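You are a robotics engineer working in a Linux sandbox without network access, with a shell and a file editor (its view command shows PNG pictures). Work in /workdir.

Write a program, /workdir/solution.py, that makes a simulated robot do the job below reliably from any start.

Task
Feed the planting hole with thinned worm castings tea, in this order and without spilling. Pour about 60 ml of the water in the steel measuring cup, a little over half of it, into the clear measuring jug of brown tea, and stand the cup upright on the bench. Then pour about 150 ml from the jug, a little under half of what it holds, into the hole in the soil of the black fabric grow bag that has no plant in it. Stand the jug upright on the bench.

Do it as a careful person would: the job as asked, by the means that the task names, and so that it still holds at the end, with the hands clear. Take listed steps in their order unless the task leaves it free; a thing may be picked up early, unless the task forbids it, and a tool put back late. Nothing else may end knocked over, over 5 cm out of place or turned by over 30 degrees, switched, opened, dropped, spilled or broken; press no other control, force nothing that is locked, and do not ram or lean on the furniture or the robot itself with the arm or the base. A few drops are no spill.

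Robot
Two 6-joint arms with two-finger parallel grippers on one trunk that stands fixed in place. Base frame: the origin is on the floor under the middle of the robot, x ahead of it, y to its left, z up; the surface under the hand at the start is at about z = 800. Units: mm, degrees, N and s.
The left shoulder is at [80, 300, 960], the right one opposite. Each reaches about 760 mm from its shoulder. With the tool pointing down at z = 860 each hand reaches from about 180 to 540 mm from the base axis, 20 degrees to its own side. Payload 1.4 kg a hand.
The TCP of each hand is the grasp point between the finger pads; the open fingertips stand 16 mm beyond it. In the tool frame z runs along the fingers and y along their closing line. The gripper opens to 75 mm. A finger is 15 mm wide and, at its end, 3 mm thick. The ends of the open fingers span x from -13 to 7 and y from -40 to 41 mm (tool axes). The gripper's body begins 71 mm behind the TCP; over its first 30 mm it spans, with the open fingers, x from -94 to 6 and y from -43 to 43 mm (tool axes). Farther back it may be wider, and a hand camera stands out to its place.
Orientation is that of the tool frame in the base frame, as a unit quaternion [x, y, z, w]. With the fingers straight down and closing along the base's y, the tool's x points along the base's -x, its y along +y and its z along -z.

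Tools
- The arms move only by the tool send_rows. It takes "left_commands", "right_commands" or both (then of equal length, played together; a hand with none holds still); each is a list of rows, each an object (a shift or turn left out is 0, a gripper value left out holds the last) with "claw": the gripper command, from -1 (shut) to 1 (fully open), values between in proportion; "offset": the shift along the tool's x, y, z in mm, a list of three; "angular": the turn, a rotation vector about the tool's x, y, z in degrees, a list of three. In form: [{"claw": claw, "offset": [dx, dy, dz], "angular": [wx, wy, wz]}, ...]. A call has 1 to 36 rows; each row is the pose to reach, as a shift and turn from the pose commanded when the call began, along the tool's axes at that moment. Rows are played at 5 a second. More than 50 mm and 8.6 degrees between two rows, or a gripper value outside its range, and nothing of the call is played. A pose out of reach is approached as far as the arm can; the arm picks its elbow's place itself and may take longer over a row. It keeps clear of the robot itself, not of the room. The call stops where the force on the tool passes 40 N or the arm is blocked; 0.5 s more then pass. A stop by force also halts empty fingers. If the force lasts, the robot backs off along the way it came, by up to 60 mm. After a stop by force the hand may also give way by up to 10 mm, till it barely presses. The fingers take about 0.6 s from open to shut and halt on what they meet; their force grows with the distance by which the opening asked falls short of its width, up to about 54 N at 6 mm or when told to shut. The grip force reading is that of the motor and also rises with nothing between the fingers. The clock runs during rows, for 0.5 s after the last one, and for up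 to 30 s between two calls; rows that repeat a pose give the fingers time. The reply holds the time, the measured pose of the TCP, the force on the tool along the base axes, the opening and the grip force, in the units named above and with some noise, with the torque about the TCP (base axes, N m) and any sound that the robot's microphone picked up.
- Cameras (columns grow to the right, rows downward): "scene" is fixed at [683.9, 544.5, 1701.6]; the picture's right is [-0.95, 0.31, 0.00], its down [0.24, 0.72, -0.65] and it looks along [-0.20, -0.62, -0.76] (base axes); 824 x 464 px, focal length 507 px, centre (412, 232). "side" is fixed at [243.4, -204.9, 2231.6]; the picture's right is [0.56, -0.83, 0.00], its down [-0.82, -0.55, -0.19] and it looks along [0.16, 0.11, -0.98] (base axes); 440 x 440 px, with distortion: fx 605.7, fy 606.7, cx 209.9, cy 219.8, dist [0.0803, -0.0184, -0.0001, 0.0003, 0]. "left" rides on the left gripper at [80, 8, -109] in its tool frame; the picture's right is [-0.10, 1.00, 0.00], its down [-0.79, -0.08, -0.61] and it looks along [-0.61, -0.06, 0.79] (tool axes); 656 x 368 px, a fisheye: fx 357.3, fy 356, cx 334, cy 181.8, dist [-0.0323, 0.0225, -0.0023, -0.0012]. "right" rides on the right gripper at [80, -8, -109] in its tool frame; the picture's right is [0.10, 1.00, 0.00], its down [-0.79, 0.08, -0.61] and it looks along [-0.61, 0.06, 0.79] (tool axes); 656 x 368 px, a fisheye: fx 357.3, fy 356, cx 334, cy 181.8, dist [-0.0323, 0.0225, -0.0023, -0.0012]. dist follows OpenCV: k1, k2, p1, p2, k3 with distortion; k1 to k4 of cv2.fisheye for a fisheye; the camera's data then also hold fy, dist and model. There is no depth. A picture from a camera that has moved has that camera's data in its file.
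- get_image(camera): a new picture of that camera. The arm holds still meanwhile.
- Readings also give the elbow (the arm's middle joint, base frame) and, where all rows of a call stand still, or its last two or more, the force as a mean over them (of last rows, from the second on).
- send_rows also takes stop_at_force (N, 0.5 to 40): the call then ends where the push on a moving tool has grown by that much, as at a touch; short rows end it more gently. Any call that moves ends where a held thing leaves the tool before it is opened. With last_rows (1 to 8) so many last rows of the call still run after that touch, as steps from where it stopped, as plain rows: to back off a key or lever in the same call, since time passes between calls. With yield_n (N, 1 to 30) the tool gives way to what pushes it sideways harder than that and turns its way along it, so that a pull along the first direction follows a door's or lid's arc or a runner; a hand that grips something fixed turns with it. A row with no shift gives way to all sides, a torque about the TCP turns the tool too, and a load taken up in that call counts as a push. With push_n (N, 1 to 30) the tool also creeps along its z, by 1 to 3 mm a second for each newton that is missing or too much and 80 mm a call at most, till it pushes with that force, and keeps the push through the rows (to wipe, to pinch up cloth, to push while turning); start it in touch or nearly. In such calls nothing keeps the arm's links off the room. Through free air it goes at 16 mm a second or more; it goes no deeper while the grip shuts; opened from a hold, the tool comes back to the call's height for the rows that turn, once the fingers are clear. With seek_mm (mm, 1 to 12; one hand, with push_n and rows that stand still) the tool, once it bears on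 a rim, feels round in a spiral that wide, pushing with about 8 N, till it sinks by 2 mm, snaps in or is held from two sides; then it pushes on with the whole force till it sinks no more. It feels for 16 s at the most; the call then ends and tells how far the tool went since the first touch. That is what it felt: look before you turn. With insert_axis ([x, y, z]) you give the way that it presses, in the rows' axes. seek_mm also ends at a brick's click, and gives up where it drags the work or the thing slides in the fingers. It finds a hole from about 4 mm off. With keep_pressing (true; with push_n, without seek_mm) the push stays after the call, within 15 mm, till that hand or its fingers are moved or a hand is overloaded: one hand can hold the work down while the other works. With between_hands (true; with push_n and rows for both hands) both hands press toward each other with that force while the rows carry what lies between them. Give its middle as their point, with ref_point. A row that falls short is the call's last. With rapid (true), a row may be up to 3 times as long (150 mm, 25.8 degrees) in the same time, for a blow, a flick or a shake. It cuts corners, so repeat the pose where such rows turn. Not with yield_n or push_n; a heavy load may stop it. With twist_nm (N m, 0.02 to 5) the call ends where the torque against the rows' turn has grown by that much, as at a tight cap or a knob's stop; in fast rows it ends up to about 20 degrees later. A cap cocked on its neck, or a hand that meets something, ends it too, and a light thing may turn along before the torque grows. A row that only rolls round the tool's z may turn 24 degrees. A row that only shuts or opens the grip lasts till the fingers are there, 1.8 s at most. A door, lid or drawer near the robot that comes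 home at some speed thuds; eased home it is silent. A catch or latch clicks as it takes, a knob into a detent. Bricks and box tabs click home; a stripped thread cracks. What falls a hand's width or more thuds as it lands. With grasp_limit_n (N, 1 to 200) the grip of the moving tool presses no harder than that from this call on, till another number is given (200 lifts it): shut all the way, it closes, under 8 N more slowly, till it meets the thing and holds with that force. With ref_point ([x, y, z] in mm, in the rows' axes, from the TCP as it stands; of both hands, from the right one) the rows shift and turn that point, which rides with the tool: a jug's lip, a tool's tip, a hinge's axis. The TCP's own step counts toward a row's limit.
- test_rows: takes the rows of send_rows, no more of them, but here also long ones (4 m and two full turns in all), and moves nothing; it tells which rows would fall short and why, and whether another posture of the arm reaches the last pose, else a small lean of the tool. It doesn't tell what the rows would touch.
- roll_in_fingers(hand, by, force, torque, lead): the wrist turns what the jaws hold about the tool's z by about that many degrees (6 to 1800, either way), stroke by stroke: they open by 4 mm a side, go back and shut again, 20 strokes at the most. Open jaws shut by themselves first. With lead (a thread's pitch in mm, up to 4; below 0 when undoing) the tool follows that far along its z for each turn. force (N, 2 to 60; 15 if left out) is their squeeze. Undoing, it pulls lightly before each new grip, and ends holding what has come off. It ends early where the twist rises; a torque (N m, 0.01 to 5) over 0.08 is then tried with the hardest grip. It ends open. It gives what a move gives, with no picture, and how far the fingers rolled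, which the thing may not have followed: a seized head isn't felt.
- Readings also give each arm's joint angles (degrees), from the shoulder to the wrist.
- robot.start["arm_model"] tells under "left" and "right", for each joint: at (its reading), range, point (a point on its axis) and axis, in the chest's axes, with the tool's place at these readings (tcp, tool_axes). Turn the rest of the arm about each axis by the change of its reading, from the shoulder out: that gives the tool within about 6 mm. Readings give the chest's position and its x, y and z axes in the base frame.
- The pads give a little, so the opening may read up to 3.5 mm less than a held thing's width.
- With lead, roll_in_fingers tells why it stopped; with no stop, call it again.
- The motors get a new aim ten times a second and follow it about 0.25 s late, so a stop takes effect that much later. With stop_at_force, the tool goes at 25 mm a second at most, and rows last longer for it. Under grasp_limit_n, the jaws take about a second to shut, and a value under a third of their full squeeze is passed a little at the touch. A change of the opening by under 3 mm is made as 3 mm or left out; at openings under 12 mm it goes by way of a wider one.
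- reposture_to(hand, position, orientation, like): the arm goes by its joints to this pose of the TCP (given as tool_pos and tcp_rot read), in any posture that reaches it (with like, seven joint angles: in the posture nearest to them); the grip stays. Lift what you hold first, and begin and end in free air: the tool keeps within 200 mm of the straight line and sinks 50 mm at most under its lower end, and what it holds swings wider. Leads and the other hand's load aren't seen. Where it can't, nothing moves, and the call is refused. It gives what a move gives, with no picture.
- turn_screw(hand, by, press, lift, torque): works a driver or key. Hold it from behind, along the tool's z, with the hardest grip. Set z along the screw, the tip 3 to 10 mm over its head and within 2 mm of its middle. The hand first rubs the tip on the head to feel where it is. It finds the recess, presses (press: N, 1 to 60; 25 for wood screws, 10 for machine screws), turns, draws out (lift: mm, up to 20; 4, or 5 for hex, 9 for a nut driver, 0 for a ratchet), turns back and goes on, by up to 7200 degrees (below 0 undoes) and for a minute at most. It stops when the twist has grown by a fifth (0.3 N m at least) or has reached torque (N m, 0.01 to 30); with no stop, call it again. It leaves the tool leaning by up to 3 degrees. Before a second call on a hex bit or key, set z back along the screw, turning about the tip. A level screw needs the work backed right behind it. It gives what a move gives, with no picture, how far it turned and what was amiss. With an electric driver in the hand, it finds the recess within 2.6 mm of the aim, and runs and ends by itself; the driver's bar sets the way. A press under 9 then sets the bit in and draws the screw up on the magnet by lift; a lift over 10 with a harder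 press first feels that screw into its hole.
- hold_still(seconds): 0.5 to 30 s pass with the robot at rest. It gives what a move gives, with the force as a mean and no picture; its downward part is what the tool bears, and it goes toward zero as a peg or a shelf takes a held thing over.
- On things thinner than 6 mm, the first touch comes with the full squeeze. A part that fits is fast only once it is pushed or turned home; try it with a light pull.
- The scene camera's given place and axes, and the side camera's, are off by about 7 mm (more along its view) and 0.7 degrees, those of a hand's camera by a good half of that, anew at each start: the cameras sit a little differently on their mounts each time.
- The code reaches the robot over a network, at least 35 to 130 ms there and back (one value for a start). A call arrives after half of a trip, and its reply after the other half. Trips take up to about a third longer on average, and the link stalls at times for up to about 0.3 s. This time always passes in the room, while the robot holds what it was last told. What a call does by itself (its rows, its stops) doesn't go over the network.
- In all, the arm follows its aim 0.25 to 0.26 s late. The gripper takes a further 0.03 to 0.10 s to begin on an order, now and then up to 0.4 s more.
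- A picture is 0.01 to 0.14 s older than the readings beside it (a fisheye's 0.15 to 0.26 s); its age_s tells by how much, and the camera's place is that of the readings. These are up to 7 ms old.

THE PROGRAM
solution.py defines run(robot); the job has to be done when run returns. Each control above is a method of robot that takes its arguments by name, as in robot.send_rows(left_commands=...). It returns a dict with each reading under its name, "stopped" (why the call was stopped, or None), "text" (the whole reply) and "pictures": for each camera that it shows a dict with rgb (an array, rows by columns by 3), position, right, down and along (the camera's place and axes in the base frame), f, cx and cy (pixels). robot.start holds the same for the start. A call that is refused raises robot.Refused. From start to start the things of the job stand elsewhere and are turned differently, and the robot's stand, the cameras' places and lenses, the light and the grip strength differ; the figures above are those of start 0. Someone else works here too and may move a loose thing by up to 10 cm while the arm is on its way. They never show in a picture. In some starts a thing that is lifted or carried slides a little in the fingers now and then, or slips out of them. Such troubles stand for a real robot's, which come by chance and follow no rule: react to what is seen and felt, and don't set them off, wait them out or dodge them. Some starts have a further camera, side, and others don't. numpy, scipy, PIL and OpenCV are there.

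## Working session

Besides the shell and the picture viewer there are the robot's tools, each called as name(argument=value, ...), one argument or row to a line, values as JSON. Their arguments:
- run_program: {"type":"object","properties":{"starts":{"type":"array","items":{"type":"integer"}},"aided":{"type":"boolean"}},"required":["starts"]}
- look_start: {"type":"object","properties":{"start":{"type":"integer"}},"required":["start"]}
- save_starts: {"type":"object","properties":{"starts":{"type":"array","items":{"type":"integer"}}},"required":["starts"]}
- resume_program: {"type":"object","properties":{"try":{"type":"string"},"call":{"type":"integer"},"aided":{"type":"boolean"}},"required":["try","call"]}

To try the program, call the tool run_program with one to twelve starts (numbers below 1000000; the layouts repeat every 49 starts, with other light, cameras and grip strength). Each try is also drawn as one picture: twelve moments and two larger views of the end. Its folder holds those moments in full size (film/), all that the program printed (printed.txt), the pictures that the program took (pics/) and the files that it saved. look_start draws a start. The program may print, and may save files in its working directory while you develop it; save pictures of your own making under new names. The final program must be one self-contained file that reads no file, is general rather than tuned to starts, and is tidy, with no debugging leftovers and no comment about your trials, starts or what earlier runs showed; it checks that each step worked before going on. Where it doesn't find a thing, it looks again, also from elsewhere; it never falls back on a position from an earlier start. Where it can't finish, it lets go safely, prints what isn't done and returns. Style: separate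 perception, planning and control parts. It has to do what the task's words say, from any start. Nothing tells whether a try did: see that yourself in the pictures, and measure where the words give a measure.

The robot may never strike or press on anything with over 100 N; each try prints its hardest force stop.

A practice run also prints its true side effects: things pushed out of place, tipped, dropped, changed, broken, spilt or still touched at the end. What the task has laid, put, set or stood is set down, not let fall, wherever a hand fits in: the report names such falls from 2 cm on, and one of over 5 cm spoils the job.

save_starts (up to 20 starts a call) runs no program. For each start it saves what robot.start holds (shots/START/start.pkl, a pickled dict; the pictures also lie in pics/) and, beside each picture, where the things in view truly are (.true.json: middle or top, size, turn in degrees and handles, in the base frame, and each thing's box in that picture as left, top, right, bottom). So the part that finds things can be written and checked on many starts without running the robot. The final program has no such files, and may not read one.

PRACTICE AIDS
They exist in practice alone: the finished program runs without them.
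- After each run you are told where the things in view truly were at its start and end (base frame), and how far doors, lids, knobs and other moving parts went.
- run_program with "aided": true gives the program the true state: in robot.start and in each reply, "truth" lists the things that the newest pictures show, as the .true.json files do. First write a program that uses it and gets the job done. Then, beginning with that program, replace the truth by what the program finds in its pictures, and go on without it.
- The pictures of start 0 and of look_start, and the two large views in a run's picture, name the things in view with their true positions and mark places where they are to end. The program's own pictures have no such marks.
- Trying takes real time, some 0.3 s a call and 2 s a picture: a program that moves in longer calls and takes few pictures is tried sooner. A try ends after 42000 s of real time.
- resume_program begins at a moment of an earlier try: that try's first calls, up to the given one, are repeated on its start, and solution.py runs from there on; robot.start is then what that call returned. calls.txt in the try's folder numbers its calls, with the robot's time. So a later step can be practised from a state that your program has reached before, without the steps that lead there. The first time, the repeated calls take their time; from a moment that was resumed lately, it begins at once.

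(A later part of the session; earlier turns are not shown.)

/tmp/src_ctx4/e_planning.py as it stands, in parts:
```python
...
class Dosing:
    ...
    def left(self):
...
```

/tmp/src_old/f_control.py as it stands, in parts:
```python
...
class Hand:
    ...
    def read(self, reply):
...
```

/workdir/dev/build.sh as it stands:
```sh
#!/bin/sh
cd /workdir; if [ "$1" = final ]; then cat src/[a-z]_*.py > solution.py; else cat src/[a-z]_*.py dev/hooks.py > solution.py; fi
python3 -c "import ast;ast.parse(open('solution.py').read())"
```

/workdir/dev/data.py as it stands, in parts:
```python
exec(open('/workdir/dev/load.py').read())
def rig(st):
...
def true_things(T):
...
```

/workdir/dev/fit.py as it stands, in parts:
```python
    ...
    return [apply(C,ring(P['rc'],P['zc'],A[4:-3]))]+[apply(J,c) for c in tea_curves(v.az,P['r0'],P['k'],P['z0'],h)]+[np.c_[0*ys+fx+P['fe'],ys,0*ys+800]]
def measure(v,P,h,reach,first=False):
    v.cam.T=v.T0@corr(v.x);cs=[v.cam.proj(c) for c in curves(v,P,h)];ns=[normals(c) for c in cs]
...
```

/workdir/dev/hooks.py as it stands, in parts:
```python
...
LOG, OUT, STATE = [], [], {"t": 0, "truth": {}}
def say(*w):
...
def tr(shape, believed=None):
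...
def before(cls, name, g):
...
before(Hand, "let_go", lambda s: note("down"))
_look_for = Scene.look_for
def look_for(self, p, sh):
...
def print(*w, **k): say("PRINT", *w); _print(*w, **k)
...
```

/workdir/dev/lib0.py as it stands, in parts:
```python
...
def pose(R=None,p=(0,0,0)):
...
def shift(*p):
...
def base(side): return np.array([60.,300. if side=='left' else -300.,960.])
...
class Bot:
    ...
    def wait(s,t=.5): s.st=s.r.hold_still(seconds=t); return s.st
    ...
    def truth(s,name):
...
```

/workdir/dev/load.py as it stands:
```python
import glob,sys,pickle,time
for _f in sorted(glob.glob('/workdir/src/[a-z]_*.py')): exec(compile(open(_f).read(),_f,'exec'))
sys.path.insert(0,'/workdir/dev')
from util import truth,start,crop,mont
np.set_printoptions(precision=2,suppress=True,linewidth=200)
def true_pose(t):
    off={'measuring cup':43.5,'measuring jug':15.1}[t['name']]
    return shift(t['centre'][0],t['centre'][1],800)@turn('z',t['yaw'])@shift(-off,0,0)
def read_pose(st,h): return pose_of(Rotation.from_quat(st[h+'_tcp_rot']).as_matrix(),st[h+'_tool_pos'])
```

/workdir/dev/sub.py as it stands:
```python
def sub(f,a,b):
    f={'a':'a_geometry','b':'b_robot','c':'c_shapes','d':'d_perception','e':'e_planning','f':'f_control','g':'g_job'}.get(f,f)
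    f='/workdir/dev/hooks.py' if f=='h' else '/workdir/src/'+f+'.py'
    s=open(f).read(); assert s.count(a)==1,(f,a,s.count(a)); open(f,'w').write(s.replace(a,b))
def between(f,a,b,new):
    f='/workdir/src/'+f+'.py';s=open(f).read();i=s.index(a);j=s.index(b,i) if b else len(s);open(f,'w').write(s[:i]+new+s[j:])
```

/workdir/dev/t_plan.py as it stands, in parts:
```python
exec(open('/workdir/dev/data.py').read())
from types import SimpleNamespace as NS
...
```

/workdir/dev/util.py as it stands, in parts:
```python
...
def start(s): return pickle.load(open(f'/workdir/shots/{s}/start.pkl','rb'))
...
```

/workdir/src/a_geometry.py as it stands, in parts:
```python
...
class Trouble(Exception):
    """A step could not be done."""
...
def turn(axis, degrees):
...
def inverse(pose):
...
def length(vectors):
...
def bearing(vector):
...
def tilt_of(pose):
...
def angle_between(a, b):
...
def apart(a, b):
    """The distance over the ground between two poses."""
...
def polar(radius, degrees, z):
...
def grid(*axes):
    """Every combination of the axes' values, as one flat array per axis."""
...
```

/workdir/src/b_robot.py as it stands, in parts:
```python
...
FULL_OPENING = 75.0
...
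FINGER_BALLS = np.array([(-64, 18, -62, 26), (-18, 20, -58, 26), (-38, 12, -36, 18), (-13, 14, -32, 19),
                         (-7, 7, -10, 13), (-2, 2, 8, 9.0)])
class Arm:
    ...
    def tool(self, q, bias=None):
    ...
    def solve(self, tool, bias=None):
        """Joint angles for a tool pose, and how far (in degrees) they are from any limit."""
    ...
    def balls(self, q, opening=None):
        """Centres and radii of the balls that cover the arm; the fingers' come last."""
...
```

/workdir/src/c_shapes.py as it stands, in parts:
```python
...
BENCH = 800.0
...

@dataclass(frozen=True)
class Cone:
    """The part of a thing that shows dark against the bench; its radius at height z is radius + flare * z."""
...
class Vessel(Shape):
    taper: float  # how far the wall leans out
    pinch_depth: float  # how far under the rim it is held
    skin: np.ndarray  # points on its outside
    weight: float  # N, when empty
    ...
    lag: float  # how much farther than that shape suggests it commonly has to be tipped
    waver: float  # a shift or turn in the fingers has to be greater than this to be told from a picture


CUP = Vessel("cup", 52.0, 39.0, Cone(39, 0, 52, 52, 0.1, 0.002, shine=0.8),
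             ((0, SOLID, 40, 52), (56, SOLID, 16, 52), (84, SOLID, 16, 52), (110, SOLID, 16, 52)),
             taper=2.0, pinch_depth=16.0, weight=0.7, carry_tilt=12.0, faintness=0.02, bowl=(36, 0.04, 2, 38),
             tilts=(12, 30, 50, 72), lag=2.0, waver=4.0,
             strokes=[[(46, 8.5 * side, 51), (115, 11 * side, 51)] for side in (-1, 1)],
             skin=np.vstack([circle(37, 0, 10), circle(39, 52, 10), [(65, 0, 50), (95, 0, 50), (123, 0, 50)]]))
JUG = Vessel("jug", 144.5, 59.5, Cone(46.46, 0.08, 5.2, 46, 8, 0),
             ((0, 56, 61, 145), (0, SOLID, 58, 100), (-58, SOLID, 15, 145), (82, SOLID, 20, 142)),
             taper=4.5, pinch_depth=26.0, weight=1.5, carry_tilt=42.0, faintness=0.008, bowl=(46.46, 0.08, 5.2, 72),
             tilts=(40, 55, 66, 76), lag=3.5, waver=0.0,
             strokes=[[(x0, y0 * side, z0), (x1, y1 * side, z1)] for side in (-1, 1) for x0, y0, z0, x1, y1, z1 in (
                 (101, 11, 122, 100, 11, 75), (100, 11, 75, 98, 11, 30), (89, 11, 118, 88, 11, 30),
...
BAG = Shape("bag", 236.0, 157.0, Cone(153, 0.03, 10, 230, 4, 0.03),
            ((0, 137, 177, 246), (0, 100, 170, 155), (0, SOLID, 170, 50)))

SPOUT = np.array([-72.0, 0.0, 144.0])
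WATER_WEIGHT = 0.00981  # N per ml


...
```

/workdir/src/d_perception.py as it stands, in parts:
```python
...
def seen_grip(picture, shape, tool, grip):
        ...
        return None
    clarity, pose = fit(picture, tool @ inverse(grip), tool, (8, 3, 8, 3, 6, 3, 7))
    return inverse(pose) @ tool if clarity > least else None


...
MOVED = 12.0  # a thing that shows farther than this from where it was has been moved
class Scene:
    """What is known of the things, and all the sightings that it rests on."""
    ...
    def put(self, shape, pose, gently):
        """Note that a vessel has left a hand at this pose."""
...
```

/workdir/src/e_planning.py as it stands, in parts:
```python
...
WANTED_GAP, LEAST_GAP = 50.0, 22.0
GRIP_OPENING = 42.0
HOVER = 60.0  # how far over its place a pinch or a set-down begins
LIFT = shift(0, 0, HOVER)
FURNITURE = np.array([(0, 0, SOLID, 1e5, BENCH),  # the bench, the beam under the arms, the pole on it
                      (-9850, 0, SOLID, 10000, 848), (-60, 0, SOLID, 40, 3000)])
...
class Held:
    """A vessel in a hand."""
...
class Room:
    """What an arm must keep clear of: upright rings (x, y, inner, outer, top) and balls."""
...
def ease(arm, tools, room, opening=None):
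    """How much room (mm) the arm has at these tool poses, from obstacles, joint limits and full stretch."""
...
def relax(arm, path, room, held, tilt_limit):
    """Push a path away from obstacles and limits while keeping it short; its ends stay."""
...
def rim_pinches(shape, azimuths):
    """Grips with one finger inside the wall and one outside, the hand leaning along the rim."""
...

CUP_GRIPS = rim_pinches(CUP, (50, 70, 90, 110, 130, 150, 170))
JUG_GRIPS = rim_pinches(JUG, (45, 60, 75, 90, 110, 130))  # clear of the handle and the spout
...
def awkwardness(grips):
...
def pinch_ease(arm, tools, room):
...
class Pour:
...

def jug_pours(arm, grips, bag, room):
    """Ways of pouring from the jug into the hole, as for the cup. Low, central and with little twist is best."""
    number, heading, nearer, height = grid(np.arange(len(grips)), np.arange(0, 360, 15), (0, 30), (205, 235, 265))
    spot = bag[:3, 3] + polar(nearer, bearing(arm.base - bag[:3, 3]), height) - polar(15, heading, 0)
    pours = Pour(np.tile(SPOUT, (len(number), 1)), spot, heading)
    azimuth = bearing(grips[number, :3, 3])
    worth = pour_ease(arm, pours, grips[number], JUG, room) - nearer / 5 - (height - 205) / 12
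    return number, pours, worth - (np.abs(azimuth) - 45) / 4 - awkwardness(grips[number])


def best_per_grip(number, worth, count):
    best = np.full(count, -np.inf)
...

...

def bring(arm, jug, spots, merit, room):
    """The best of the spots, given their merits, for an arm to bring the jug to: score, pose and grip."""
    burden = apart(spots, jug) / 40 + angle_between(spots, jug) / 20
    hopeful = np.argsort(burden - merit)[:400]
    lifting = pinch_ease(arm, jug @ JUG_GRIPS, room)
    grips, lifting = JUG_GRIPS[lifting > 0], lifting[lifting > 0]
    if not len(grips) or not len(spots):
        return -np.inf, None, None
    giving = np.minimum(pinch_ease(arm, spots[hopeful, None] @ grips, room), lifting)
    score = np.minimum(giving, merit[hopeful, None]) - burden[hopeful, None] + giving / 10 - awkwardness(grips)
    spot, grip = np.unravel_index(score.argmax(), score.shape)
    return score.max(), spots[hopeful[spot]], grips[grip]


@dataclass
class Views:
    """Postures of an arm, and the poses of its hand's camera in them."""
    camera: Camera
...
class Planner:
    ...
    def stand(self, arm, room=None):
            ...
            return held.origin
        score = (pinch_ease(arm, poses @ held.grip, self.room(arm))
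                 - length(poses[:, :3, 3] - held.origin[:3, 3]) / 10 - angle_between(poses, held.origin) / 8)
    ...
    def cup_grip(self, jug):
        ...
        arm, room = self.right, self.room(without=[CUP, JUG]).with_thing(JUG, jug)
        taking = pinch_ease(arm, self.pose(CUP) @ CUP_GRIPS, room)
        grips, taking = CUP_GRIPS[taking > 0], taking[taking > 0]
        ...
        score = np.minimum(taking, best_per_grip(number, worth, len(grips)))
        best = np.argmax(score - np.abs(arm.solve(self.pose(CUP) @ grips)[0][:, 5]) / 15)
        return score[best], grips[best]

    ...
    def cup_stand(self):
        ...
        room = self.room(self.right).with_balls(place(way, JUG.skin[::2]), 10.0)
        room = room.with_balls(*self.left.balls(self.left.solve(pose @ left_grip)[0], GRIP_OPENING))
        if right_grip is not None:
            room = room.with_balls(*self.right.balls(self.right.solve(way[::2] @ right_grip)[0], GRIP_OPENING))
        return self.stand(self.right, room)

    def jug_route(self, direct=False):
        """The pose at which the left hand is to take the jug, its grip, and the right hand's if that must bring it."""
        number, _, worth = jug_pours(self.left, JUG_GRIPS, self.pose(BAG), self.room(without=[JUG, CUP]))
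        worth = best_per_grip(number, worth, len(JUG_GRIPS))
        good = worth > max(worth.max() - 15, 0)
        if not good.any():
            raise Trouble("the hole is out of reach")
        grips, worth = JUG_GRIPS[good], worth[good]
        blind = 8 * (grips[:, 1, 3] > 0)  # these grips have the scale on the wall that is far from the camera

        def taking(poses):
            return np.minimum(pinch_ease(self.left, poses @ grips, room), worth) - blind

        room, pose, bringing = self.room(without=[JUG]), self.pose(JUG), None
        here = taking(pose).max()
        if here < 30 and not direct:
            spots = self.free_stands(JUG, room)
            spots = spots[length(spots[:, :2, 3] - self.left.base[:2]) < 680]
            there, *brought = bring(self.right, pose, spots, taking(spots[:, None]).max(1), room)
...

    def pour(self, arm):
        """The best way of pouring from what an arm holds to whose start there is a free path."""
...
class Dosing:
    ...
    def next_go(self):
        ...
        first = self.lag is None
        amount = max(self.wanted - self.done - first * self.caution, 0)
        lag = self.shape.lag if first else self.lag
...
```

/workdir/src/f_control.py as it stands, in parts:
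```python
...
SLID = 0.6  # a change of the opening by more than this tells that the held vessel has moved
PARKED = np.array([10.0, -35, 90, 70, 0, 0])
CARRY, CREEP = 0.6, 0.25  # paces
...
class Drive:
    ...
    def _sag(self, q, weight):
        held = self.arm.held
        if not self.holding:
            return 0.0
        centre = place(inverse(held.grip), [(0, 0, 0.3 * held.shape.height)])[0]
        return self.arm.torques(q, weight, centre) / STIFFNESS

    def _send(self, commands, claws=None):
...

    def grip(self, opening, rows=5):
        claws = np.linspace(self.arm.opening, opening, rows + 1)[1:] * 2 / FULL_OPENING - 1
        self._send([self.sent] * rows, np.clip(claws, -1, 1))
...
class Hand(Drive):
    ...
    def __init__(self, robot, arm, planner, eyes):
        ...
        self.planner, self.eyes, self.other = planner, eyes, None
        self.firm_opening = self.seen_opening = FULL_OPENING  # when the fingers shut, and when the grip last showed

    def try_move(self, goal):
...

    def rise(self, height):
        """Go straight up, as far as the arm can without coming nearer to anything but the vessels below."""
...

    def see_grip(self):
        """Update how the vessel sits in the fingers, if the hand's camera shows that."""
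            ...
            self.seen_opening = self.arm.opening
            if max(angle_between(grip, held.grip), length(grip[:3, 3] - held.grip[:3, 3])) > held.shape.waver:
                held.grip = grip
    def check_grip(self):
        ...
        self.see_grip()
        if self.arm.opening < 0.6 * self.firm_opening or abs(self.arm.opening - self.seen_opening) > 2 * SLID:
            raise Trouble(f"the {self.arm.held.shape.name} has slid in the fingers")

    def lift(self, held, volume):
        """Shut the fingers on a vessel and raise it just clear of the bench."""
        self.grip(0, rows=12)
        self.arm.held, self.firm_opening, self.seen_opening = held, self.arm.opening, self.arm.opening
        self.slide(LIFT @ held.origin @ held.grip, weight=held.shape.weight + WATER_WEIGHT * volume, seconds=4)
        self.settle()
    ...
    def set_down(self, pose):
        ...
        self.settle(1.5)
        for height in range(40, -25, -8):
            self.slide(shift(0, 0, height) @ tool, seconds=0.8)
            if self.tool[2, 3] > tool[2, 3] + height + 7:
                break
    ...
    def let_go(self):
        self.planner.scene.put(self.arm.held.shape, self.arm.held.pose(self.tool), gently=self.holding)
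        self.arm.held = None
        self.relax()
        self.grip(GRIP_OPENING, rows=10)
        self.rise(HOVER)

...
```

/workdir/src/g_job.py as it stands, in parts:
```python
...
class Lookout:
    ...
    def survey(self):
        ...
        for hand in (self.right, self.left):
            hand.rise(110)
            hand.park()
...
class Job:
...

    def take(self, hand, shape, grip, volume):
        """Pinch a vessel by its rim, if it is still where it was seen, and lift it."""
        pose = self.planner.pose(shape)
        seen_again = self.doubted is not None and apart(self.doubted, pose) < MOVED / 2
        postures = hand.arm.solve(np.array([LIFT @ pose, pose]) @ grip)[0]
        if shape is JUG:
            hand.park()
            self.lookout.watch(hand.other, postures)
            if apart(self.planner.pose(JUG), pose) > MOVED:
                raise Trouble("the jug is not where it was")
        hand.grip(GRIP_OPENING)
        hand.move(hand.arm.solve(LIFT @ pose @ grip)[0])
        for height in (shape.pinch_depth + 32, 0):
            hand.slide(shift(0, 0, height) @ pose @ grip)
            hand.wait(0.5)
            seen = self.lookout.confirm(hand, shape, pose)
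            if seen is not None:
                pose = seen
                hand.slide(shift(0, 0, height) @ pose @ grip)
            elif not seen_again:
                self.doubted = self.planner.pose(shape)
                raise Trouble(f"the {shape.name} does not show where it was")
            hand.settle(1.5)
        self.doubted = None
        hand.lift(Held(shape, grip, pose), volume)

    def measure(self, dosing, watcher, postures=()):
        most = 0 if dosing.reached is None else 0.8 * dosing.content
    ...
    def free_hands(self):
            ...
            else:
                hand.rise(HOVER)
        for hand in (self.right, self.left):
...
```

View /tmp/m.png

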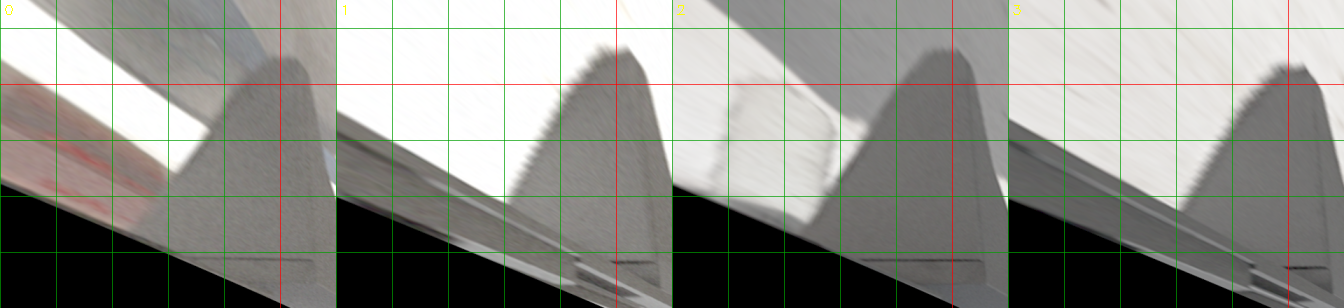

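```bash
cd /workdir
cp -r src /workdir/dev/src_ctx5; cat dev/t_plan.py; cat > dev/t_hook.py <<'E'
import sys; sys.path.insert(0,'/workdir/dev')
exec(open('/workdir/dev/data.py').read())
lean=np.array([55,60,66,-55,-65,-75.]*2);h=np.array([50,56,64,75,80,85.]*2);flip=np.repeat([0,180],6)
G=shift(93.5,0,h)@turn('y',1.5)@turn('z',90+flip)@turn('x',180)@turn('y',-lean)@shift(0,0,-4)
print(np.sign(G[:,1,2]))
for s in range(0,49,2):
    st=start(s);arms,cams=rig(st);sc=Scene();sc.things=true_things(truth(s))
    if CUP not in sc.things: continue
    P=Planner(sc,arms['left'],arms['right']);out=[]
    for a in arms.values():
        n,p,w=jug_pours(a,G,P.pose(BAG),P.room(without=[JUG,CUP]))
        w=w+(np.abs(bearing(G[n,:3,3]))-45)/4+awkwardness(G[n])
        w=best_per_grip(n,w,len(G));room=P.room(without=[JUG,CUP])
        t=pinch_ease(a,P.pose(JUG)@G,room)
        f=lambda v:' '.join(f"{max(x,-9):3.0f}" for x in v.reshape(4,3).max(1))
        out.append(f"{a.side[0]} pour {f(w)} take {f(t)}")
    print(f"{s:2d} yaw {sc.things[JUG].yaw:4.0f} bag {P.pose(BAG)[0,3]:.0f},{P.pose(BAG)[1,3]:.0f}",' | '.join(out))
E
OMP_NUM_THREADS=1 python3 dev/t_hook.py
```

```text
exec(open('/workdir/dev/data.py').read())
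from types import SimpleNamespace as NS
for s in map(int,sys.argv[1:]):
    st=start(s);arms,cams=rig(st);sc=Scene();T=truth(s)
    sc.things=true_things(T)
    if len(sc.things)<3: print(s,'missing truth');continue
    bx=sc.things[BAG].position[0];by=sc.things[BAG].position[1]
    sc.bare=lambda p:(p[...,0]>bx-250)&(p[...,0]<bx+170)&(p[...,1]>by-680)
    sc.sightings=[NS(thing=sc.things[CUP])]
    L,R=arms['left'],arms['right'];P=Planner(sc,L,R)
    for a in (L,R): a.q=PARKED*[-a.sign,1,1,1,1,1]
    out=[s]
    try:
        t=time.time();b=P.jug_for_cup()
        if b: sc.put(JUG,b[0],True);out+=['FIRST',b[0][:2,3].round(),'%.0fs'%(time.time()-t)]
        g=P.cup_grip(P.pose(JUG))[1];c=P.pose(CUP);out+=['cup az %.0f lean %.0f ease %.0f'%(bearing(g[:3,3]),180-tilt_of(g),pinch_ease(R,(c@g)[None],P.room(without=[CUP]))[0])]
        R.q=R.solve(LIFT@c@g)[0];R.held=Held(CUP,g,c);out+=['roll %.0f'%R.q[5]]
        P.pour(R);out+=['pour %.0f'%cup_pours(R,g[None],P.pose(JUG),P.room())[2].max()]
        c2=P.cup_stand();R.held=None;sc.put(CUP,c2,True);R.q=PARKED*[-1,1,1,1,1,1]
        j=P.pose(JUG);pose,g,b=P.jug_route();room=P.room(without=[JUG])
        if b is not None: out+=['| bring %.0f %.0f d %.0f lean %.0f'%(*pinch_ease(R,np.array([j,pose])@b,room),apart(j,pose),180-tilt_of(b))]
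        out+=['| left az %.0f lean %.0f ease %.0f q3 %.0f'%(bearing(g[:3,3]),180-tilt_of(g),pinch_ease(L,(pose@g)[None],room)[0],L.solve(pose@g)[0][2])]
        L.q=L.solve(LIFT@pose@g)[0];L.held=Held(JUG,g,pose);p=P.pour(L)
        out+=['worth %.0f'%jug_pours(L,g[None],P.pose(BAG),P.room())[2].max(),'head',p.heading,(p.spot-P.pose(BAG)[:3,3]).round()]
    except Trouble as t: out+=[t]
    print(*out,flush=True)
[-1. -1. -1.  1.  1.  1.  1.  1.  1. -1. -1. -1.]
 0 yaw  -83 bag 600,171 l pour  45  -9  45  -9 take  -9  -9  -9  -9 | r pour  -9  -9  -9  -9 take  -9  -9  44  -9
 2 yaw   96 bag 600,171 l pour  45  -9  45  -9 take  -9  -9  -9  -9 | r pour  -9  -9  -9  -9 take  44  -9  -9  -9
 4 yaw  122 bag 500,170 l pour  45   9  45   8 take  -9  -9  -9  -9 | r pour  21  -9  21  -9 take  44  -9  -9  -9
 6 yaw  -90 bag 550,171 l pour  45  -6  45  -5 take  -9  -9  -9  -9 | r pour   1  -9   2  -9 take  -9  -9  44  -9
 8 yaw  -97 bag 500,221 l pour  45   9  45  10 take  -9  -9  20  -9 | r pour   4  -9   1  -9 take  -9  -9  44  -9
10 yaw   95 bag 500,321 l pour  45  14  45   9 take  44  -9  -9  -9 | r pour  -9  -9  -9  -9 take  44  -9  -9  -9
12 yaw   84 bag 550,171 l pour  45  -6  45  -5 take  25  -9  -9  -9 | r pour   1  -9   2  -9 take  27  -9  -9  -9
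14 yaw   82 bag 500,221 l pour  45   9  45  10 take  -9  -9  -9  -9 | r pour   4  -9   1  -9 take  -9  -9  -9  -9
16 yaw   81 bag 600,221 l pour  45  -9  45  -9 take  15  -9  -9  -9 | r pour  -9  -9  -9  -9 take  19  -9  -9  -9
18 yaw   -1 bag 550,221 l pour  45   5  45   4 take  -9  -9  -9  -9 | r pour  -9  -9  -9  -9 take  -9  -9  -9  -9
20 yaw  -80 bag 550,221 l pour  45   5  45   4 take  -9  -9  -9  -9 | r pour  -9  -9  -9  -9 take  -9  -9  44  -9
22 yaw   -1 bag 500,121 l pour  45   6  45   6 take  -9  -9  -9  -9 | r pour  31  -9  31  -9 take  -9  -9  -9  -9
24 yaw  133 bag 600,221 l pour  45  -9  45  -9 take  -9  -9  -9  -9 | r pour  -9  -9  -9  -9 take  43  -9  -9  -9
26 yaw  -77 bag 551,272 l pour  45   0  45   8 take  -9  -9  -9  -9 | r pour  -9  -9  -9  -9 take  -9  -9  44  -9
28 yaw  -90 bag 500,221 l pour  45   9  45  10 take  -9  -9  -9  -9 | r pour   4  -9   1  -9 take  -9  -9  44  -9
30 yaw   70 bag 550,270 l pour  45   1  45   8 take  -9  -9  -9  -9 | r pour  -9  -9  -9  -9 take  -9  -9  -9  -9
32 yaw   10 bag 500,221 l pour  45   9  45  10 take  -9  -9  -9  -9 | r pour   4  -9   1  -9 take  -9  -9  -9  -9
34 yaw  -42 bag 550,221 l pour  45   5  45   4 take  -9  -9  -9  -9 | r pour  -9  -9  -9  -9 take  -9  -9  39  -9
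36 yaw  -18 bag 500,221 l pour  45   9  45  10 take  -9  -9  -9  -9 | r pour   4  -9   1  -9 take  -9  -9   8  -9
38 yaw -137 bag 500,221 l pour  45   9  45  10 take  -9  -9  36  -9 | r pour   4  -9   1  -9 take  -9  14  44  -9
40 yaw   18 bag 500,121 l pour  45   6  45   6 take  -9  -9  -9  -9 | r pour  31  -9  31  -9 take  -9  -9  -9  -9
42 yaw  -81 bag 600,221 l pour  45  -9  45  -9 take  -9  -9  -9  -9 | r pour  -9  -9  -9  -9 take  -9  -9  44  -9
44 yaw  104 bag 550,171 l pour  45  -6  45  -5 take  -4  -9  -9  -9 | r pour   1  -9   2  -9 take  -4  -9  -9  -9
46 yaw  153 bag 550,171 l pour  45  -6  45  -5 take  -9  -9  -9  -9 | r pour   1  -9   2  -9 take  44  -9  -9  -9
48 yaw -170 bag 600,221 l pour  45  -9  45  -9 take  -9  -9  -9  -9 | r pour  -9  -9  -9  -9 take  -9  -9  -9  -9
```

```bash
cd /workdir && awk '$1>350 && $1<392' runs/017_start27/trace.txt | grep -v "pic.*strain" | sed 's/  */ /g' | cut -c1-330; awk '$2>356 && $2<382' runs/017_start27/calls.txt | tr '\n' ';'; echo; for r in runs/017_* ; do grep -E " (down|lifted) " $r/trace.txt | sed 's/  */ /g; s/pic [0-9]* //' | cut -c1-100 | grep down; done | head -40
```

```text
 351.1 grip right 6.4 TRUE [ 385.7 -268. 800.2] yaw 145.0 tilt 0 TRUE [ 544.3 -141.2 800.8] yaw -86.0 tilt 1 (0s)
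 356.3 lifted pic 39 open 2.6 ERR top [ -5.2 -1.1 -35. ] rot [ 0.3 -1.6 -11.2] tilt 2
 356.3 take right jug grip az -40 lean 35 q [19.9 31.9 66.6 64.3 28.8 62.7] (4s)
 378.2 !! [('stopped', 'stopped in row 13 (right hand): the force on the tool passed its limit at 44 N (the readings are from after the stop); the commanded pose is now the measured one')]
 380.4 PRINT Held up: the right arm was stopped: stopped in row 13 (right hand): the force on the tool passed its limit at 44 N (the readings are from after the stop); the commanded pose is now the measured one.
 380.4 orient cup 3 144.0 margin 3.60
150 356.3 s send_rows;151 356.6 s get_image;152 362.3 s send_rows;153 365.1 s send_rows;154 366.5 s send_rows;155 369.0 s send_rows;156 370.5 s send_rows;157 372.0 s send_rows;158 373.5 s send_rows;159 374.9 s send_rows;160 378.2 s send_rows;161 380.4 s hold_still;
 203.4 down open 0.0 ERR top [ 17.8 29.2 -57.2] rot [-1.9 0.6 28.4] tilt 0
 279.7 down open 0.0 ERR top [ -4.2 16. -65.9] rot [-1.8 0.6 58.4] tilt 0
 524.1 down open 5.0 ERR top [ 2.9 9.6 -5.4] rot [-1. -0.1 41.5] tilt 0
 618.2 down open 4.8 ERR top [ 6. 13.9 4.9] rot [-1.6 -2.4 -3.2] tilt 3
 888.8 down open 2.5 ERR top [ 1.3 14.1 -23.4] rot [-6.4 2.7 11.5] tilt 7
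 297.6 down open 4.0 ERR top [ 6.6 -3.4 -0.5] rot [ 1.4 -15. 14.4] tilt 18
 398.9 down open 5.0 ERR top [12.9 -4.4 4.3] rot [-2.1 2. 3.4] tilt 3
 696.6 down open 2.8 ERR top [ 17.1 -2.8 -14.2] rot [-1.1 -7.6 10.4] tilt 10
 280.9 down open 4.9 ERR top [-10.2 3.9 2.7] rot [-0.5 -1. 5.6] tilt 1
 418.8 down open 2.9 ERR top [ 2.6 2.2 -27.1] rot [ 0.5 5. -10.3] tilt 0
 538.6 down open 5.8 ERR top [-12.6 5.6 3.5] rot [-0.1 -0.2 -7.9] tilt 1
 733.7 down open 4.9 ERR top [-14.6 -0.4 -0.7] rot [-3.8 -6.8 -9.8] tilt 8
 294.2 down open 5.0 ERR top [ 8.3 -1.1 0.7] rot [ 0.1 1.7 -5.6] tilt 1
 408.0 down open 5.0 ERR top [6.4 0.7 8. ] rot [ 1.7 -3.7 3.8] tilt 2
 667.1 down open 6.1 ERR top [ 3.4 -3.6 1.1] rot [ 1.6 -1. -1.5] tilt 2
 247.6 down open 6.3 ERR top [20.4 10.3 3.3] rot [-1.1 -3.6 6.8] tilt 4
 472.9 down open 4.0 ERR top [22.8 3.4 1.1] rot [ -7.5 -12.3 -9.8] tilt 15
 583.8 down open 0.0 ERR top [ -16.6 40. -114.2] rot [-6.4 6.4 71.5] tilt 0
 799.5 down open 5.0 ERR top [15.9 13.3 3.2] rot [-2.6 -1.4 -4.7] tilt 3
1030.9 down open 4.0 ERR top [10.5 3.1 0.5] rot [-11.9 -4. -9.4] tilt 13
 285.3 down open 6.3 ERR top [4.7 0.2 1. ] rot [ 0.7 -2.4 -1.2] tilt 3
 387.7 down open 5.3 ERR top [ 7.2 -0.1 2.4] rot [-0.1 0.4 1.6] tilt 2
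 582.5 down open 6.3 ERR top [15.3 -8.4 0.3] rot [4.6 2.6 5.6] tilt 6
 303.3 down open 5.0 ERR top [-0.6 -3.8 1.9] rot [ 8.8 -4.7 -14.2] tilt 12
 417.0 down open 4.7 ERR top [-3. 6.8 6.3] rot [-2.9 -0.9 -2.8] tilt 4
 689.8 down open 0.0 ERR top [ -44.6 -104.9 -341.6] rot [65.5 78.4 -6.6] tilt 89
 294.9 down open 5.5 ERR top [2.3 2.7 2.5] rot [ 2. -0.6 -8.9] tilt 2
 401.4 down open 8.2 ERR top [0.2 7.6 6.5] rot [-1.2 0.4 -0.7] tilt 2
 603.5 down open 10.9 ERR top [-1.8 7.3 5.7] rot [-1.2 -0.6 1.9] tilt 1
 202.3 down open 10.5 ERR top [ 0.7 -10. 3.3] rot [-0.1 -1.2 1.8] tilt 1
 373.9 down open 5.1 ERR top [ 2.4 -6.3 3.8] rot [ 2.2 -5.5 3.7] tilt 7
 478.0 down open 5.8 ERR top [ 0.5 -6.2 9. ] rot [ 1.4 -2.6 -0.1] tilt 1
 676.2 down open 6.5 ERR top [ 6.9 -15.3 -0.5] rot [ 0.8 3. -5.4] tilt 4
 290.8 down open 4.1 ERR top [ 2.5 8.6 -2.1] rot [ 10.6 1.4 -12.3] tilt 12
 392.8 down open 4.9 ERR top [1.5 8.9 4.9] rot [0.2 0.3 4.7] tilt 2
 608.8 down open 3.2 ERR top [ 8.2 -3.4 -16.2] rot [ 1.6 -2.9 -9.7] tilt 5
```

```bash
cd /workdir && cat > /tmp/e.py <<'E'
import sys; sys.path.insert(0,'/workdir/dev')
from sub import sub,between
sub('c','''    pinch_depth: float  # how far under the rim it is held
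''','''    pinch_depth: float  # how far under the rim its wall is pinched
    straddle: float  # the opening that the fingers come for it with
''')
sub('c','pinch_depth=16.0, weight=0.7, carry_tilt=12.0, faintness=0.02, bowl=(36, 0.04, 2, 38),\n             tilts','pinch_depth=10.0, straddle=42.0, weight=0.7, carry_tilt=12.0, faintness=0.02,\n             bowl=(36, 0.04, 2, 38), tilts')
sub('c','pinch_depth=26.0, weight=1.5, carry_tilt=42.0, faintness=0.008, bowl=(46.46, 0.08, 5.2, 72),\n             tilts','pinch_depth=18.0, straddle=32.0, weight=1.5, carry_tilt=42.0, faintness=0.008,\n             bowl=(46.46, 0.08, 5.2, 72), tilts')
sub('c','SPOUT = np.array([-72.0, 0.0, 144.0])\n','SPOUT = np.array([-72.0, 0.0, 144.0])\nHANDLE_BAR = 93.5  # how far the upright bar of the jug\'s handle is from its axis\n')
sub('e','''GRIP_OPENING = 42.0
HOVER = 60.0  # how far over its place a pinch or a set-down begins
LIFT = shift(0, 0, HOVER)
''','''STANDOFF = 70.0  # how far back along its fingers a hand begins to come for a vessel
BACKED = shift(0, 0, -STANDOFF)
LIFT = shift(0, 0, 60)
''')
between('e_planning','CUP_GRIPS = rim_pinches','@dataclass\nclass Pour','''def handle_grips():
    """Grips on the flat faces of the jug's handle, one finger through it, below its top and clear of the bench."""
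    flip, lean = grid((0, 180), (55, 60, 66))
    return (shift(HANDLE_BAR, 0, 56 + 1.3 * (lean - 60)) @ turn("y", 1.5) @ turn("z", 90 + flip) @ turn("x", 180)
            @ turn("y", -lean) @ shift(0, 0, -3))


def insecurity(pinches):
    """What is taken off the ease of rim pinches: the farther one leans, the more readily the curved wall slides."""
    return (180 - tilt_of(pinches)) ** 2 / 120


CUP_GRIPS = rim_pinches(CUP, (50, 70, 90, 110, 130, 150, 170))
JUG_PINCHES = rim_pinches(JUG, (45, 60, 75, 90, 110, 130))  # clear of the handle and the spout
HANDLE_GRIPS = handle_grips()
AMPLE = 50.0  # more ease than this gains nothing


def comfort(ease):
    """What an ease is worth in a choice: little counts steeply."""
    return ease - 4 * np.maximum(15 - ease, 0)


def taking_ease(arm, tools, shape, room):
    """Ease of coming to these tool poses and lifting; the hand may come nearer to the bench than to other things."""
    room = Room(room.rings - np.outer(room.rings[:, 4] == BENCH, (0, 0, 0, 0, 25)), room.centres, room.radii)
    score = ease(arm, tools, room, shape.straddle).clip(max=AMPLE)
    for poses in (LIFT @ tools, tools @ BACKED):
        live = score > 0
        score[live] = np.minimum(score[live], ease(arm, poses[live], room, shape.straddle))
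    return score


''')
between('e_planning','def jug_pours','def best_per_grip','''def jug_pours(arm, grips, bag, room):
    """Ways of pouring from the jug into the hole, as for the cup. Low and central is best."""
    number, heading, nearer, height = grid(np.arange(len(grips)), np.arange(0, 360, 15), (0, 30), (205, 235, 265))
    spot = bag[:3, 3] + polar(nearer, bearing(arm.base - bag[:3, 3]), height) - polar(15, heading, 0)
    pours = Pour(np.tile(SPOUT, (len(number), 1)), spot, heading)
    return number, pours, pour_ease(arm, pours, grips[number], JUG, room) - nearer / 5 - (height - 205) / 12


''')
between('e_planning','def bring','@dataclass\nclass Views','''def bring(arm, jug, spots, merit, room):
    """The best of the spots, given their merits, for an arm to bring the jug to: its ease, the pose and the grip."""
    burden = apart(spots, jug) / 40 + angle_between(spots, jug) / 20
    hopeful = np.argsort(burden - merit)[:400]
    grips = np.vstack([HANDLE_GRIPS, JUG_PINCHES])
    risk = np.r_[np.zeros(len(HANDLE_GRIPS)), 15 + insecurity(JUG_PINCHES)]
    lifting = taking_ease(arm, jug @ grips, JUG, room)
    grips, risk, lifting = grips[lifting > 0], risk[lifting > 0], lifting[lifting > 0]
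    if not len(grips) or not len(spots):
        return -np.inf, None, None
    giving = np.minimum(taking_ease(arm, spots[hopeful, None] @ grips, JUG, room), lifting)
    least = np.minimum(giving, merit[hopeful, None])
    spot, grip = np.unravel_index((comfort(least) + giving / 10 - burden[hopeful, None] - risk).argmax(), least.shape)
    return least[spot, grip], spots[hopeful[spot]], grips[grip]


''')
sub('e','''        score = (pinch_ease(arm, poses @ held.grip, self.room(arm))''','''        score = (comfort(taking_ease(arm, poses @ held.grip, held.shape, self.room(arm)))''')
sub('e','pinch_ease(arm, self.pose(CUP) @ CUP_GRIPS, room)','taking_ease(arm, self.pose(CUP) @ CUP_GRIPS, CUP, room)')
sub('e','''        best = np.argmax(score - np.abs(arm.solve(self.pose(CUP) @ grips)[0][:, 5]) / 15)
''','''        roll = arm.solve(self.pose(CUP) @ grips)[0][:, 5]
        best = np.argmax(comfort(score) - insecurity(grips) - np.abs(roll) / 15)
''')
sub('e','self.left.solve(pose @ left_grip)[0], GRIP_OPENING','self.left.solve(pose @ left_grip)[0], JUG.straddle')
sub('e','right_grip)[0], GRIP_OPENING','right_grip)[0], JUG.straddle')
between('e_planning','    def jug_route','    def pour(self','''    def jug_route(self, direct=False):
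        """The pose at which the left hand is to take the jug, its grip, and the right hand's if that must bring it."""
        def taking(poses):
            return taking_ease(self.left, poses @ HANDLE_GRIPS, JUG, room)

        room, pose, bringing = self.room(without=[JUG]), self.pose(JUG), None
        here = taking(pose).max()
        if here < (5 if direct else 20):
            spots = self.free_stands(JUG, room)
            spots = spots[length(spots[:, :2, 3] - self.left.base[:2]) < 700]
            there, *brought = bring(self.right, pose, spots, taking(spots[:, None]).max(1), room)
            if there > here:
                pose, bringing = brought
        if taking(pose).max() < 0:
            raise Trouble("the jug is out of reach")
        return pose, HANDLE_GRIPS[taking(pose).argmax()], bringing

''')
sub('e','amount = max(self.wanted - self.done - first * self.caution, 0)','amount = np.clip(self.wanted - self.done - first * self.caution, 0, self.wanted - self.caution)')
# control
sub('f','''    def grip(self, opening, rows=5):
''','''    def grip(self, opening, step=8.0):
        """Bring the fingers to an opening, by at least `step` a row."""
        rows = max(int(abs(opening - self.arm.opening) / step), 1)
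''')
between('f_control','    def rise','    def see_grip','''    def back_off(self, distance=STANDOFF):
        """Draw the fingers back along their length, as far as there is room for the arm."""
        q, leeway = self.arm.solve(self.arm.tool(self.aim) @ shift(0, 0, -np.arange(0, distance + 1, 10)))
        gaps = self.planner.room(self.arm).gaps(*self.arm.balls(q))[:, :-2 * len(FINGER_BALLS)].min(-1)
        free = (leeway > min(1, leeway[0] - 1)) & (gaps > min(0, gaps[0] - 3))
        self.follow(q[np.logical_and.accumulate(free)], 0.4)

''')
sub('f','self.grip(0, rows=12)','self.grip(0, step=3.5)')
sub('f','''        for height in range(40, -25, -8):
            self.slide(shift(0, 0, height) @ tool, seconds=0.8)
            if self.tool[2, 3] > tool[2, 3] + height + 7:''','''        for height in range(40, -9, -8):
            self.slide(shift(0, 0, height) @ tool, seconds=0.8)
            if self.tool[2, 3] > tool[2, 3] + height + 14:''')
sub('f','''        self.planner.scene.put(self.arm.held.shape, self.arm.held.pose(self.tool), gently=self.holding)
        self.arm.held = None
        self.relax()
        self.grip(GRIP_OPENING, rows=10)
        self.rise(HOVER)''','''        held = self.arm.held
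        self.planner.scene.put(held.shape, held.pose(self.tool), gently=self.holding)
        self.arm.held = None
        self.relax()
        self.grip(held.shape.straddle, step=3.5)
        self.back_off()''')
sub('g','hand.rise(110)','hand.back_off(110)')
sub('g','hand.rise(HOVER)','hand.back_off()')
between('g_job','    def take(self','    def measure','''    def take(self, hand, shape, grip, volume):
        """Grip a vessel, if it is still where it was seen, and lift it."""
        pose = self.planner.pose(shape)
        seen_again = self.doubted is not None and apart(self.doubted, pose) < MOVED / 2
        postures = hand.arm.solve(pose @ np.array([grip @ BACKED, grip]))[0]
        if shape is JUG:
            hand.park()
            self.lookout.watch(hand.other, postures)
            if apart(self.planner.pose(JUG), pose) > MOVED:
                raise Trouble("the jug is not where it was")
        hand.grip(shape.straddle)
        hand.move(postures[0])
        for stage in (grip @ BACKED, grip):
            hand.slide(pose @ stage)
            hand.wait(0.5)
            seen = self.lookout.confirm(hand, shape, pose)
            if seen is not None:
                pose = seen
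                hand.slide(pose @ stage)
            elif not seen_again:
                self.doubted = self.planner.pose(shape)
                raise Trouble(f"the {shape.name} does not show where it was")
            hand.settle(1.5)
        self.doubted = None
        hand.lift(Held(shape, grip, pose), volume)

''')
s=open('/workdir/dev/t_plan.py').read()
s=s.replace("pinch_ease(R,(c@g)[None],","taking_ease(R,(c@g)[None],CUP,").replace("pinch_ease(R,np.array([j,pose])@b,","taking_ease(R,np.array([j,pose])@b,JUG,").replace("pinch_ease(L,(pose@g)[None],","taking_ease(L,(pose@g)[None],JUG,")
s=s.replace("out+=['| left az %.0f lean","out+=['at',pose[:2,3].round(),round(bearing(pose[:3,0])),'| left az %.0f lean").replace(",(p.spot-P.pose(BAG)[:3,3]).round()",",p.spot[2]-800").replace(";out+=['roll %.0f'%R.q[5]]","")
open('/workdir/dev/t_plan.py','w').write(s)
E
python3 /tmp/e.py && export OMP_NUM_THREADS=1 && (python3 dev/t_plan.py $(seq 0 24) > /tmp/p1 2>&1 & python3 dev/t_plan.py $(seq 25 48) > /tmp/p2 2>&1; wait; cat /tmp/p1 /tmp/p2 | sed 's/  */ /g; s/lean/L/g; s/ease/e/g')
```

```text
0 cup az -49 L 45 e 50 pour 27 | bring 29 43 d 121 L 55 at [ 573. -120.] -120 | left az -2 L 66 e 31 q3 62 worth 45 head 60 265.0
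1 cup az 71 L 15 e 50 pour 42 | bring 45 50 d 106 L 16 at [ 413. -270.] 20 | left az 2 L 66 e 24 q3 54 worth 45 head 240 265.0
2 cup az 112 L 35 e 50 pour 42 | bring 43 43 d 82 L 55 at [ 523. -180.] 100 | left az 2 L 55 e 43 q3 64 worth 31 head 285 235.0
3 cup az -49 L 45 e 50 pour 29 | bring 50 50 d 40 L 45 at [553. -60.] -140 | left az -2 L 55 e 43 q3 90 worth 45 head 60 265.0
4 cup az -51 L 15 e 50 pour 37 | bring 39 43 d 45 L 55 at [ 473. -210.] 100 | left az 2 L 55 e 43 q3 63 worth 45 head 270 265.0
5 cup az 48 L 25 e 50 pour 41 | bring 43 43 d 87 L 55 at [ 443. -180.] -120 | left az -2 L 60 e 37 q3 60 worth 45 head 90 265.0
6 cup az 49 L 45 e 50 pour 42 | bring 30 43 d 40 L 55 at [ 583. -120.] -120 | left az -2 L 66 e 31 q3 58 worth 45 head 75 265.0
7 cup az 48 L 35 e 50 pour 42 | bring 43 43 d 86 L 55 at [ 463. -150.] -120 | left az -2 L 55 e 43 q3 63 worth 45 head 60 265.0
8 cup az 48 L 35 e 50 pour 42 | bring 43 43 d 4 L 55 at [533. -90.] -120 | left az -2 L 55 e 43 q3 70 worth 45 head 75 265.0
9 cup az 51 L 45 e 50 pour 27 | bring 35 41 d 11 L 45 at [613. -60.] -120 | left az -2 L 60 e 37 q3 63 worth 45 head 75 265.0
10 cup az 48 L 35 e 50 pour 36 at [ 566. -109.] 95 | left az 2 L 55 e 24 q3 79 worth 45 head 285 265.0
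11 cup az 49 L 45 e 50 pour 31 | bring 50 50 d 156 L 45 at [ 479. -240.] 80 | left az 2 L 55 e 43 q3 65 worth 21 head 270 235.0
12 cup az -48 L 35 e 50 pour 36 at [ 589. -198.] 84 | left az 2 L 66 e 24 q3 58 worth 45 head 285 265.0
13 cup az 48 L 35 e 50 pour 36 | bring 26 43 d 41 L 55 at [533. -90.] -100 | left az -2 L 66 e 31 q3 55 worth 45 head 90 265.0
14 cup az 52 L 35 e 45 pour 37 | bring 50 50 d 101 L 35 at [ 473. -150.] 80 | left az 2 L 60 e 36 q3 100 worth 45 head 285 265.0
15 cup az 48 L 25 e 49 pour 41 | bring 30 43 d 20 L 55 at [503. -90.] -100 | left az -2 L 60 e 33 q3 56 worth 45 head 90 265.0
16 cup az -49 L 45 e 50 pour 24 | bring 14 31 d 80 L 66 at [ 573. -150.] 80 | left az 2 L 60 e 36 q3 73 worth 39 head 285 265.0
17 cup az 48 L 35 e 50 pour 38 | bring 50 50 d 190 L 35 at [ 403. -270.] 40 | left az 2 L 55 e 43 q3 64 worth 39 head 270 265.0
18 cup az -52 L 35 e 38 pour 34 | bring 50 50 d 135 L 35 at [ 493. -210.] 60 | left az 2 L 55 e 43 q3 69 worth 42 head 285 265.0
19 cup az 132 L 25 e 43 pour 41 at [ 510. -151.] 83 | left az 2 L 60 e 35 q3 91 worth 45 head 285 265.0
20 cup az 48 L 35 e 50 pour 36 | bring 32 43 d 64 L 55 at [ 553. -120.] -120 | left az -2 L 60 e 37 q3 59 worth 45 head 75 265.0
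21 cup az -48 L 35 e 32 pour 30 | bring 50 50 d 60 L 25 at [ 483. -150.] -140 | left az -2 L 55 e 43 q3 80 worth 45 head 75 265.0
22 cup az 112 L 25 e 46 pour 41 | bring 50 50 d 177 L 25 at [ 383. -270.] 60 | left az 2 L 55 e 43 q3 79 worth 45 head 270 265.0
23 cup az -88 L 35 e 50 pour 39 at [ 564. -214.] 78 | left az 2 L 66 e 31 q3 63 worth 45 head 285 265.0
24 cup az -49 L 45 e 50 pour 41 | bring 50 50 d 66 L 45 at [543. -90.] 120 | left az 2 L 55 e 42 q3 68 worth 34 head 285 265.0
25 cup az 72 L 35 e 41 pour 42 | bring 50 50 d 112 L 25 at [ 443. -270.] 180 | left az -2 L 55 e 43 q3 64 worth 45 head 60 265.0
26 cup az 48 L 35 e 45 pour 36 | bring 43 43 d 125 L 55 at [ 464. -120.] -120 | left az -2 L 55 e 43 q3 75 worth 45 head 75 265.0
27 cup az -48 L 35 e 50 pour 39 | bring 50 50 d 64 L 25 at [ 493. -180.] -140 | left az -2 L 55 e 43 q3 67 worth 40 head 60 265.0
28 cup az 48 L 35 e 50 pour 42 | bring 43 42 d 111 L 55 at [ 443. -150.] -120 | left az -2 L 55 e 42 q3 67 worth 45 head 75 265.0
29 cup az -52 L 25 e 38 pour 17 | bring 50 50 d 22 L 25 at [ 520. -120.] -140 | left az -2 L 55 e 43 q3 82 worth 45 head 75 265.0
30 cup az 48 L 35 e 50 pour 36 | bring 50 50 d 69 L 35 at [ 553. -120.] 80 | left az 2 L 55 e 43 q3 82 worth 45 head 285 265.0
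31 cup az -52 L 25 e 50 pour 41 | bring 40 43 d 63 L 55 at [ 472. -210.] -140 | left az -2 L 55 e 41 q3 59 worth 45 head 60 265.0
32 cup az -132 L 25 e 46 pour 41 | bring 50 50 d 119 L 25 at [ 465. -210.] 60 | left az 2 L 55 e 43 q3 78 worth 45 head 270 265.0
33 cup az -52 L 25 e 50 pour 41 | bring 50 26 d 85 L 35 at [ 563. -150.] -140 | left az -2 L 66 e 29 q3 74 worth 45 head 75 265.0
34 cup az 48 L 35 e 50 pour 42 | bring 42 43 d 140 L 55 at [ 433. -120.] -100 | left az -2 L 60 e 37 q3 57 worth 45 head 75 265.0
35 cup az -52 L 35 e 50 pour 41 | bring 33 41 d 55 L 55 at [ 553. -180.] -140 | left az -2 L 60 e 37 q3 57 worth 45 head 45 265.0
36 cup az 48 L 35 e 50 pour 42 | bring 50 50 d 171 L 25 at [ 434. -240.] 40 | left az 2 L 55 e 37 q3 65 worth 45 head 255 265.0
37 cup az 49 L 45 e 34 pour 27 | bring 43 43 d 153 L 55 at [ 513. -210.] 80 | left az 2 L 55 e 43 q3 66 worth 31 head 285 235.0
38 cup az 48 L 35 e 50 pour 42 | bring 50 50 d 138 L 25 at [ 413. -240.] -140 | left az -2 L 60 e 37 q3 65 worth 45 head 90 265.0
39 cup az -52 L 35 e 50 pour 41 | bring 39 43 d 9 L 55 at [ 553. -150.] -140 | left az -2 L 55 e 43 q3 62 worth 40 head 60 265.0
40 cup az -151 L 15 e 50 pour 39 | bring 50 48 d 96 L 25 at [ 443. -270.] 80 | left az 2 L 55 e 43 q3 61 worth 45 head 270 265.0
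41 cup az -52 L 25 e 50 pour 40 | bring 50 50 d 68 L 25 at [ 473. -210.] 80 | left az 2 L 55 e 43 q3 78 worth 45 head 270 265.0
42 FIRST [ 603. -150.] 0s cup az 49 L 45 e 48 pour 42 | bring 39 43 d 42 L 55 at [ 573. -120.] -140 | left az -2 L 55 e 43 q3 66 worth 33 head 60 265.0
43 cup az 48 L 25 e 49 pour 41 | bring 50 50 d 101 L 25 at [ 468. -210.] 60 | left az 2 L 55 e 43 q3 77 worth 45 head 270 265.0
44 cup az 48 L 35 e 50 pour 34 | bring 50 50 d 95 L 35 at [ 493. -180.] 100 | left az 2 L 55 e 42 q3 71 worth 40 head 270 265.0
45 cup az 92 L 25 e 50 pour 42 | bring 38 50 d 116 L 16 at [ 443. -270.] 40 | left az 2 L 60 e 33 q3 58 worth 45 head 255 265.0
46 cup az 48 L 35 e 50 pour 32 | bring 43 43 d 213 L 55 at [ 403. -240.] 160 | left az -2 L 55 e 43 q3 79 worth 40 head 60 265.0
47 cup az 48 L 25 e 50 pour 41 | bring 43 43 d 86 L 55 at [ 443. -150.] -120 | left az -2 L 55 e 43 q3 67 worth 45 head 75 265.0
48 FIRST [ 573. -120.] 0s cup az -49 L 45 e 45 pour 41 at [ 573. -120.] -160 | left az -2 L 55 e 43 q3 75 worth 33 head 60 265.0
```

```bash
cd /workdir && cat > /tmp/e.py <<'E'
import sys; sys.path.insert(0,'/workdir/dev')
from sub import sub,between
sub('c','    waver: float  # a shift or turn in the fingers has to be greater than this to be told from a picture\n','')
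sub('c',' waver=4.0,',''); sub('c',' waver=0.0,','')
sub('d','''    clarity, pose = fit(picture, tool @ inverse(grip), tool, (8, 3, 8, 3, 6, 3, 7))
''','''    by_handle = length(grip[:2, 3]) > shape.rim  # its flat faces can only slide along the pads
    spread = (8, 3, 8, 0.2, 5, 0.2, 3) if by_handle else (8, 3, 8, 3, 6, 3, 7)
    clarity, pose = fit(picture, tool @ inverse(grip), tool, spread)
''')
sub('f','''PARKED =''','''WAVER = 4.0  # a shift or turn in the fingers has to be greater than this to be told from a picture
MOST_SLIDE = 24.0  # a vessel that has slid farther is stood down and taken anew
PARKED =''')
sub('f','> held.shape.waver:','> WAVER:')
sub('f','''        if self.arm.opening < 0.6 * self.firm_opening or abs(self.arm.opening - self.seen_opening) > 2 * SLID:
''','''        if (self.arm.opening < 0.6 * self.firm_opening or abs(self.arm.opening - self.seen_opening) > 2 * SLID
                or length(self.arm.held.grip[:3, 3] - self.firm_grip[:3, 3]) > MOST_SLIDE):
''')
sub('f','''        self.arm.held, self.firm_opening, self.seen_opening = held, self.arm.opening, self.arm.opening
''','''        self.arm.held, self.firm_grip = held, held.grip
        self.firm_opening = self.seen_opening = self.arm.opening
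''')
sub('f','''        self.firm_opening = self.seen_opening = FULL_OPENING  # when the fingers shut, and when the grip last showed
''','''        self.firm_grip, self.firm_opening = np.eye(4), FULL_OPENING  # when the fingers shut
        self.seen_opening = FULL_OPENING  # when the grip last showed
''')
sub('h','_look_for = Scene.look_for','''before(Lookout, "confirm", lambda s, hand, sh, pose: sh is JUG and STATE["truth"] and (s.eyes.snap(hand.side), LOG[-1].update(believed=pose, tool=hand.tool), say("own pic", len(LOG) - 1, tr(JUG, pose))))
_look_for = Scene.look_for''')
E
python3 /tmp/e.py && dev/build.sh && echo built
```

```text
built
```

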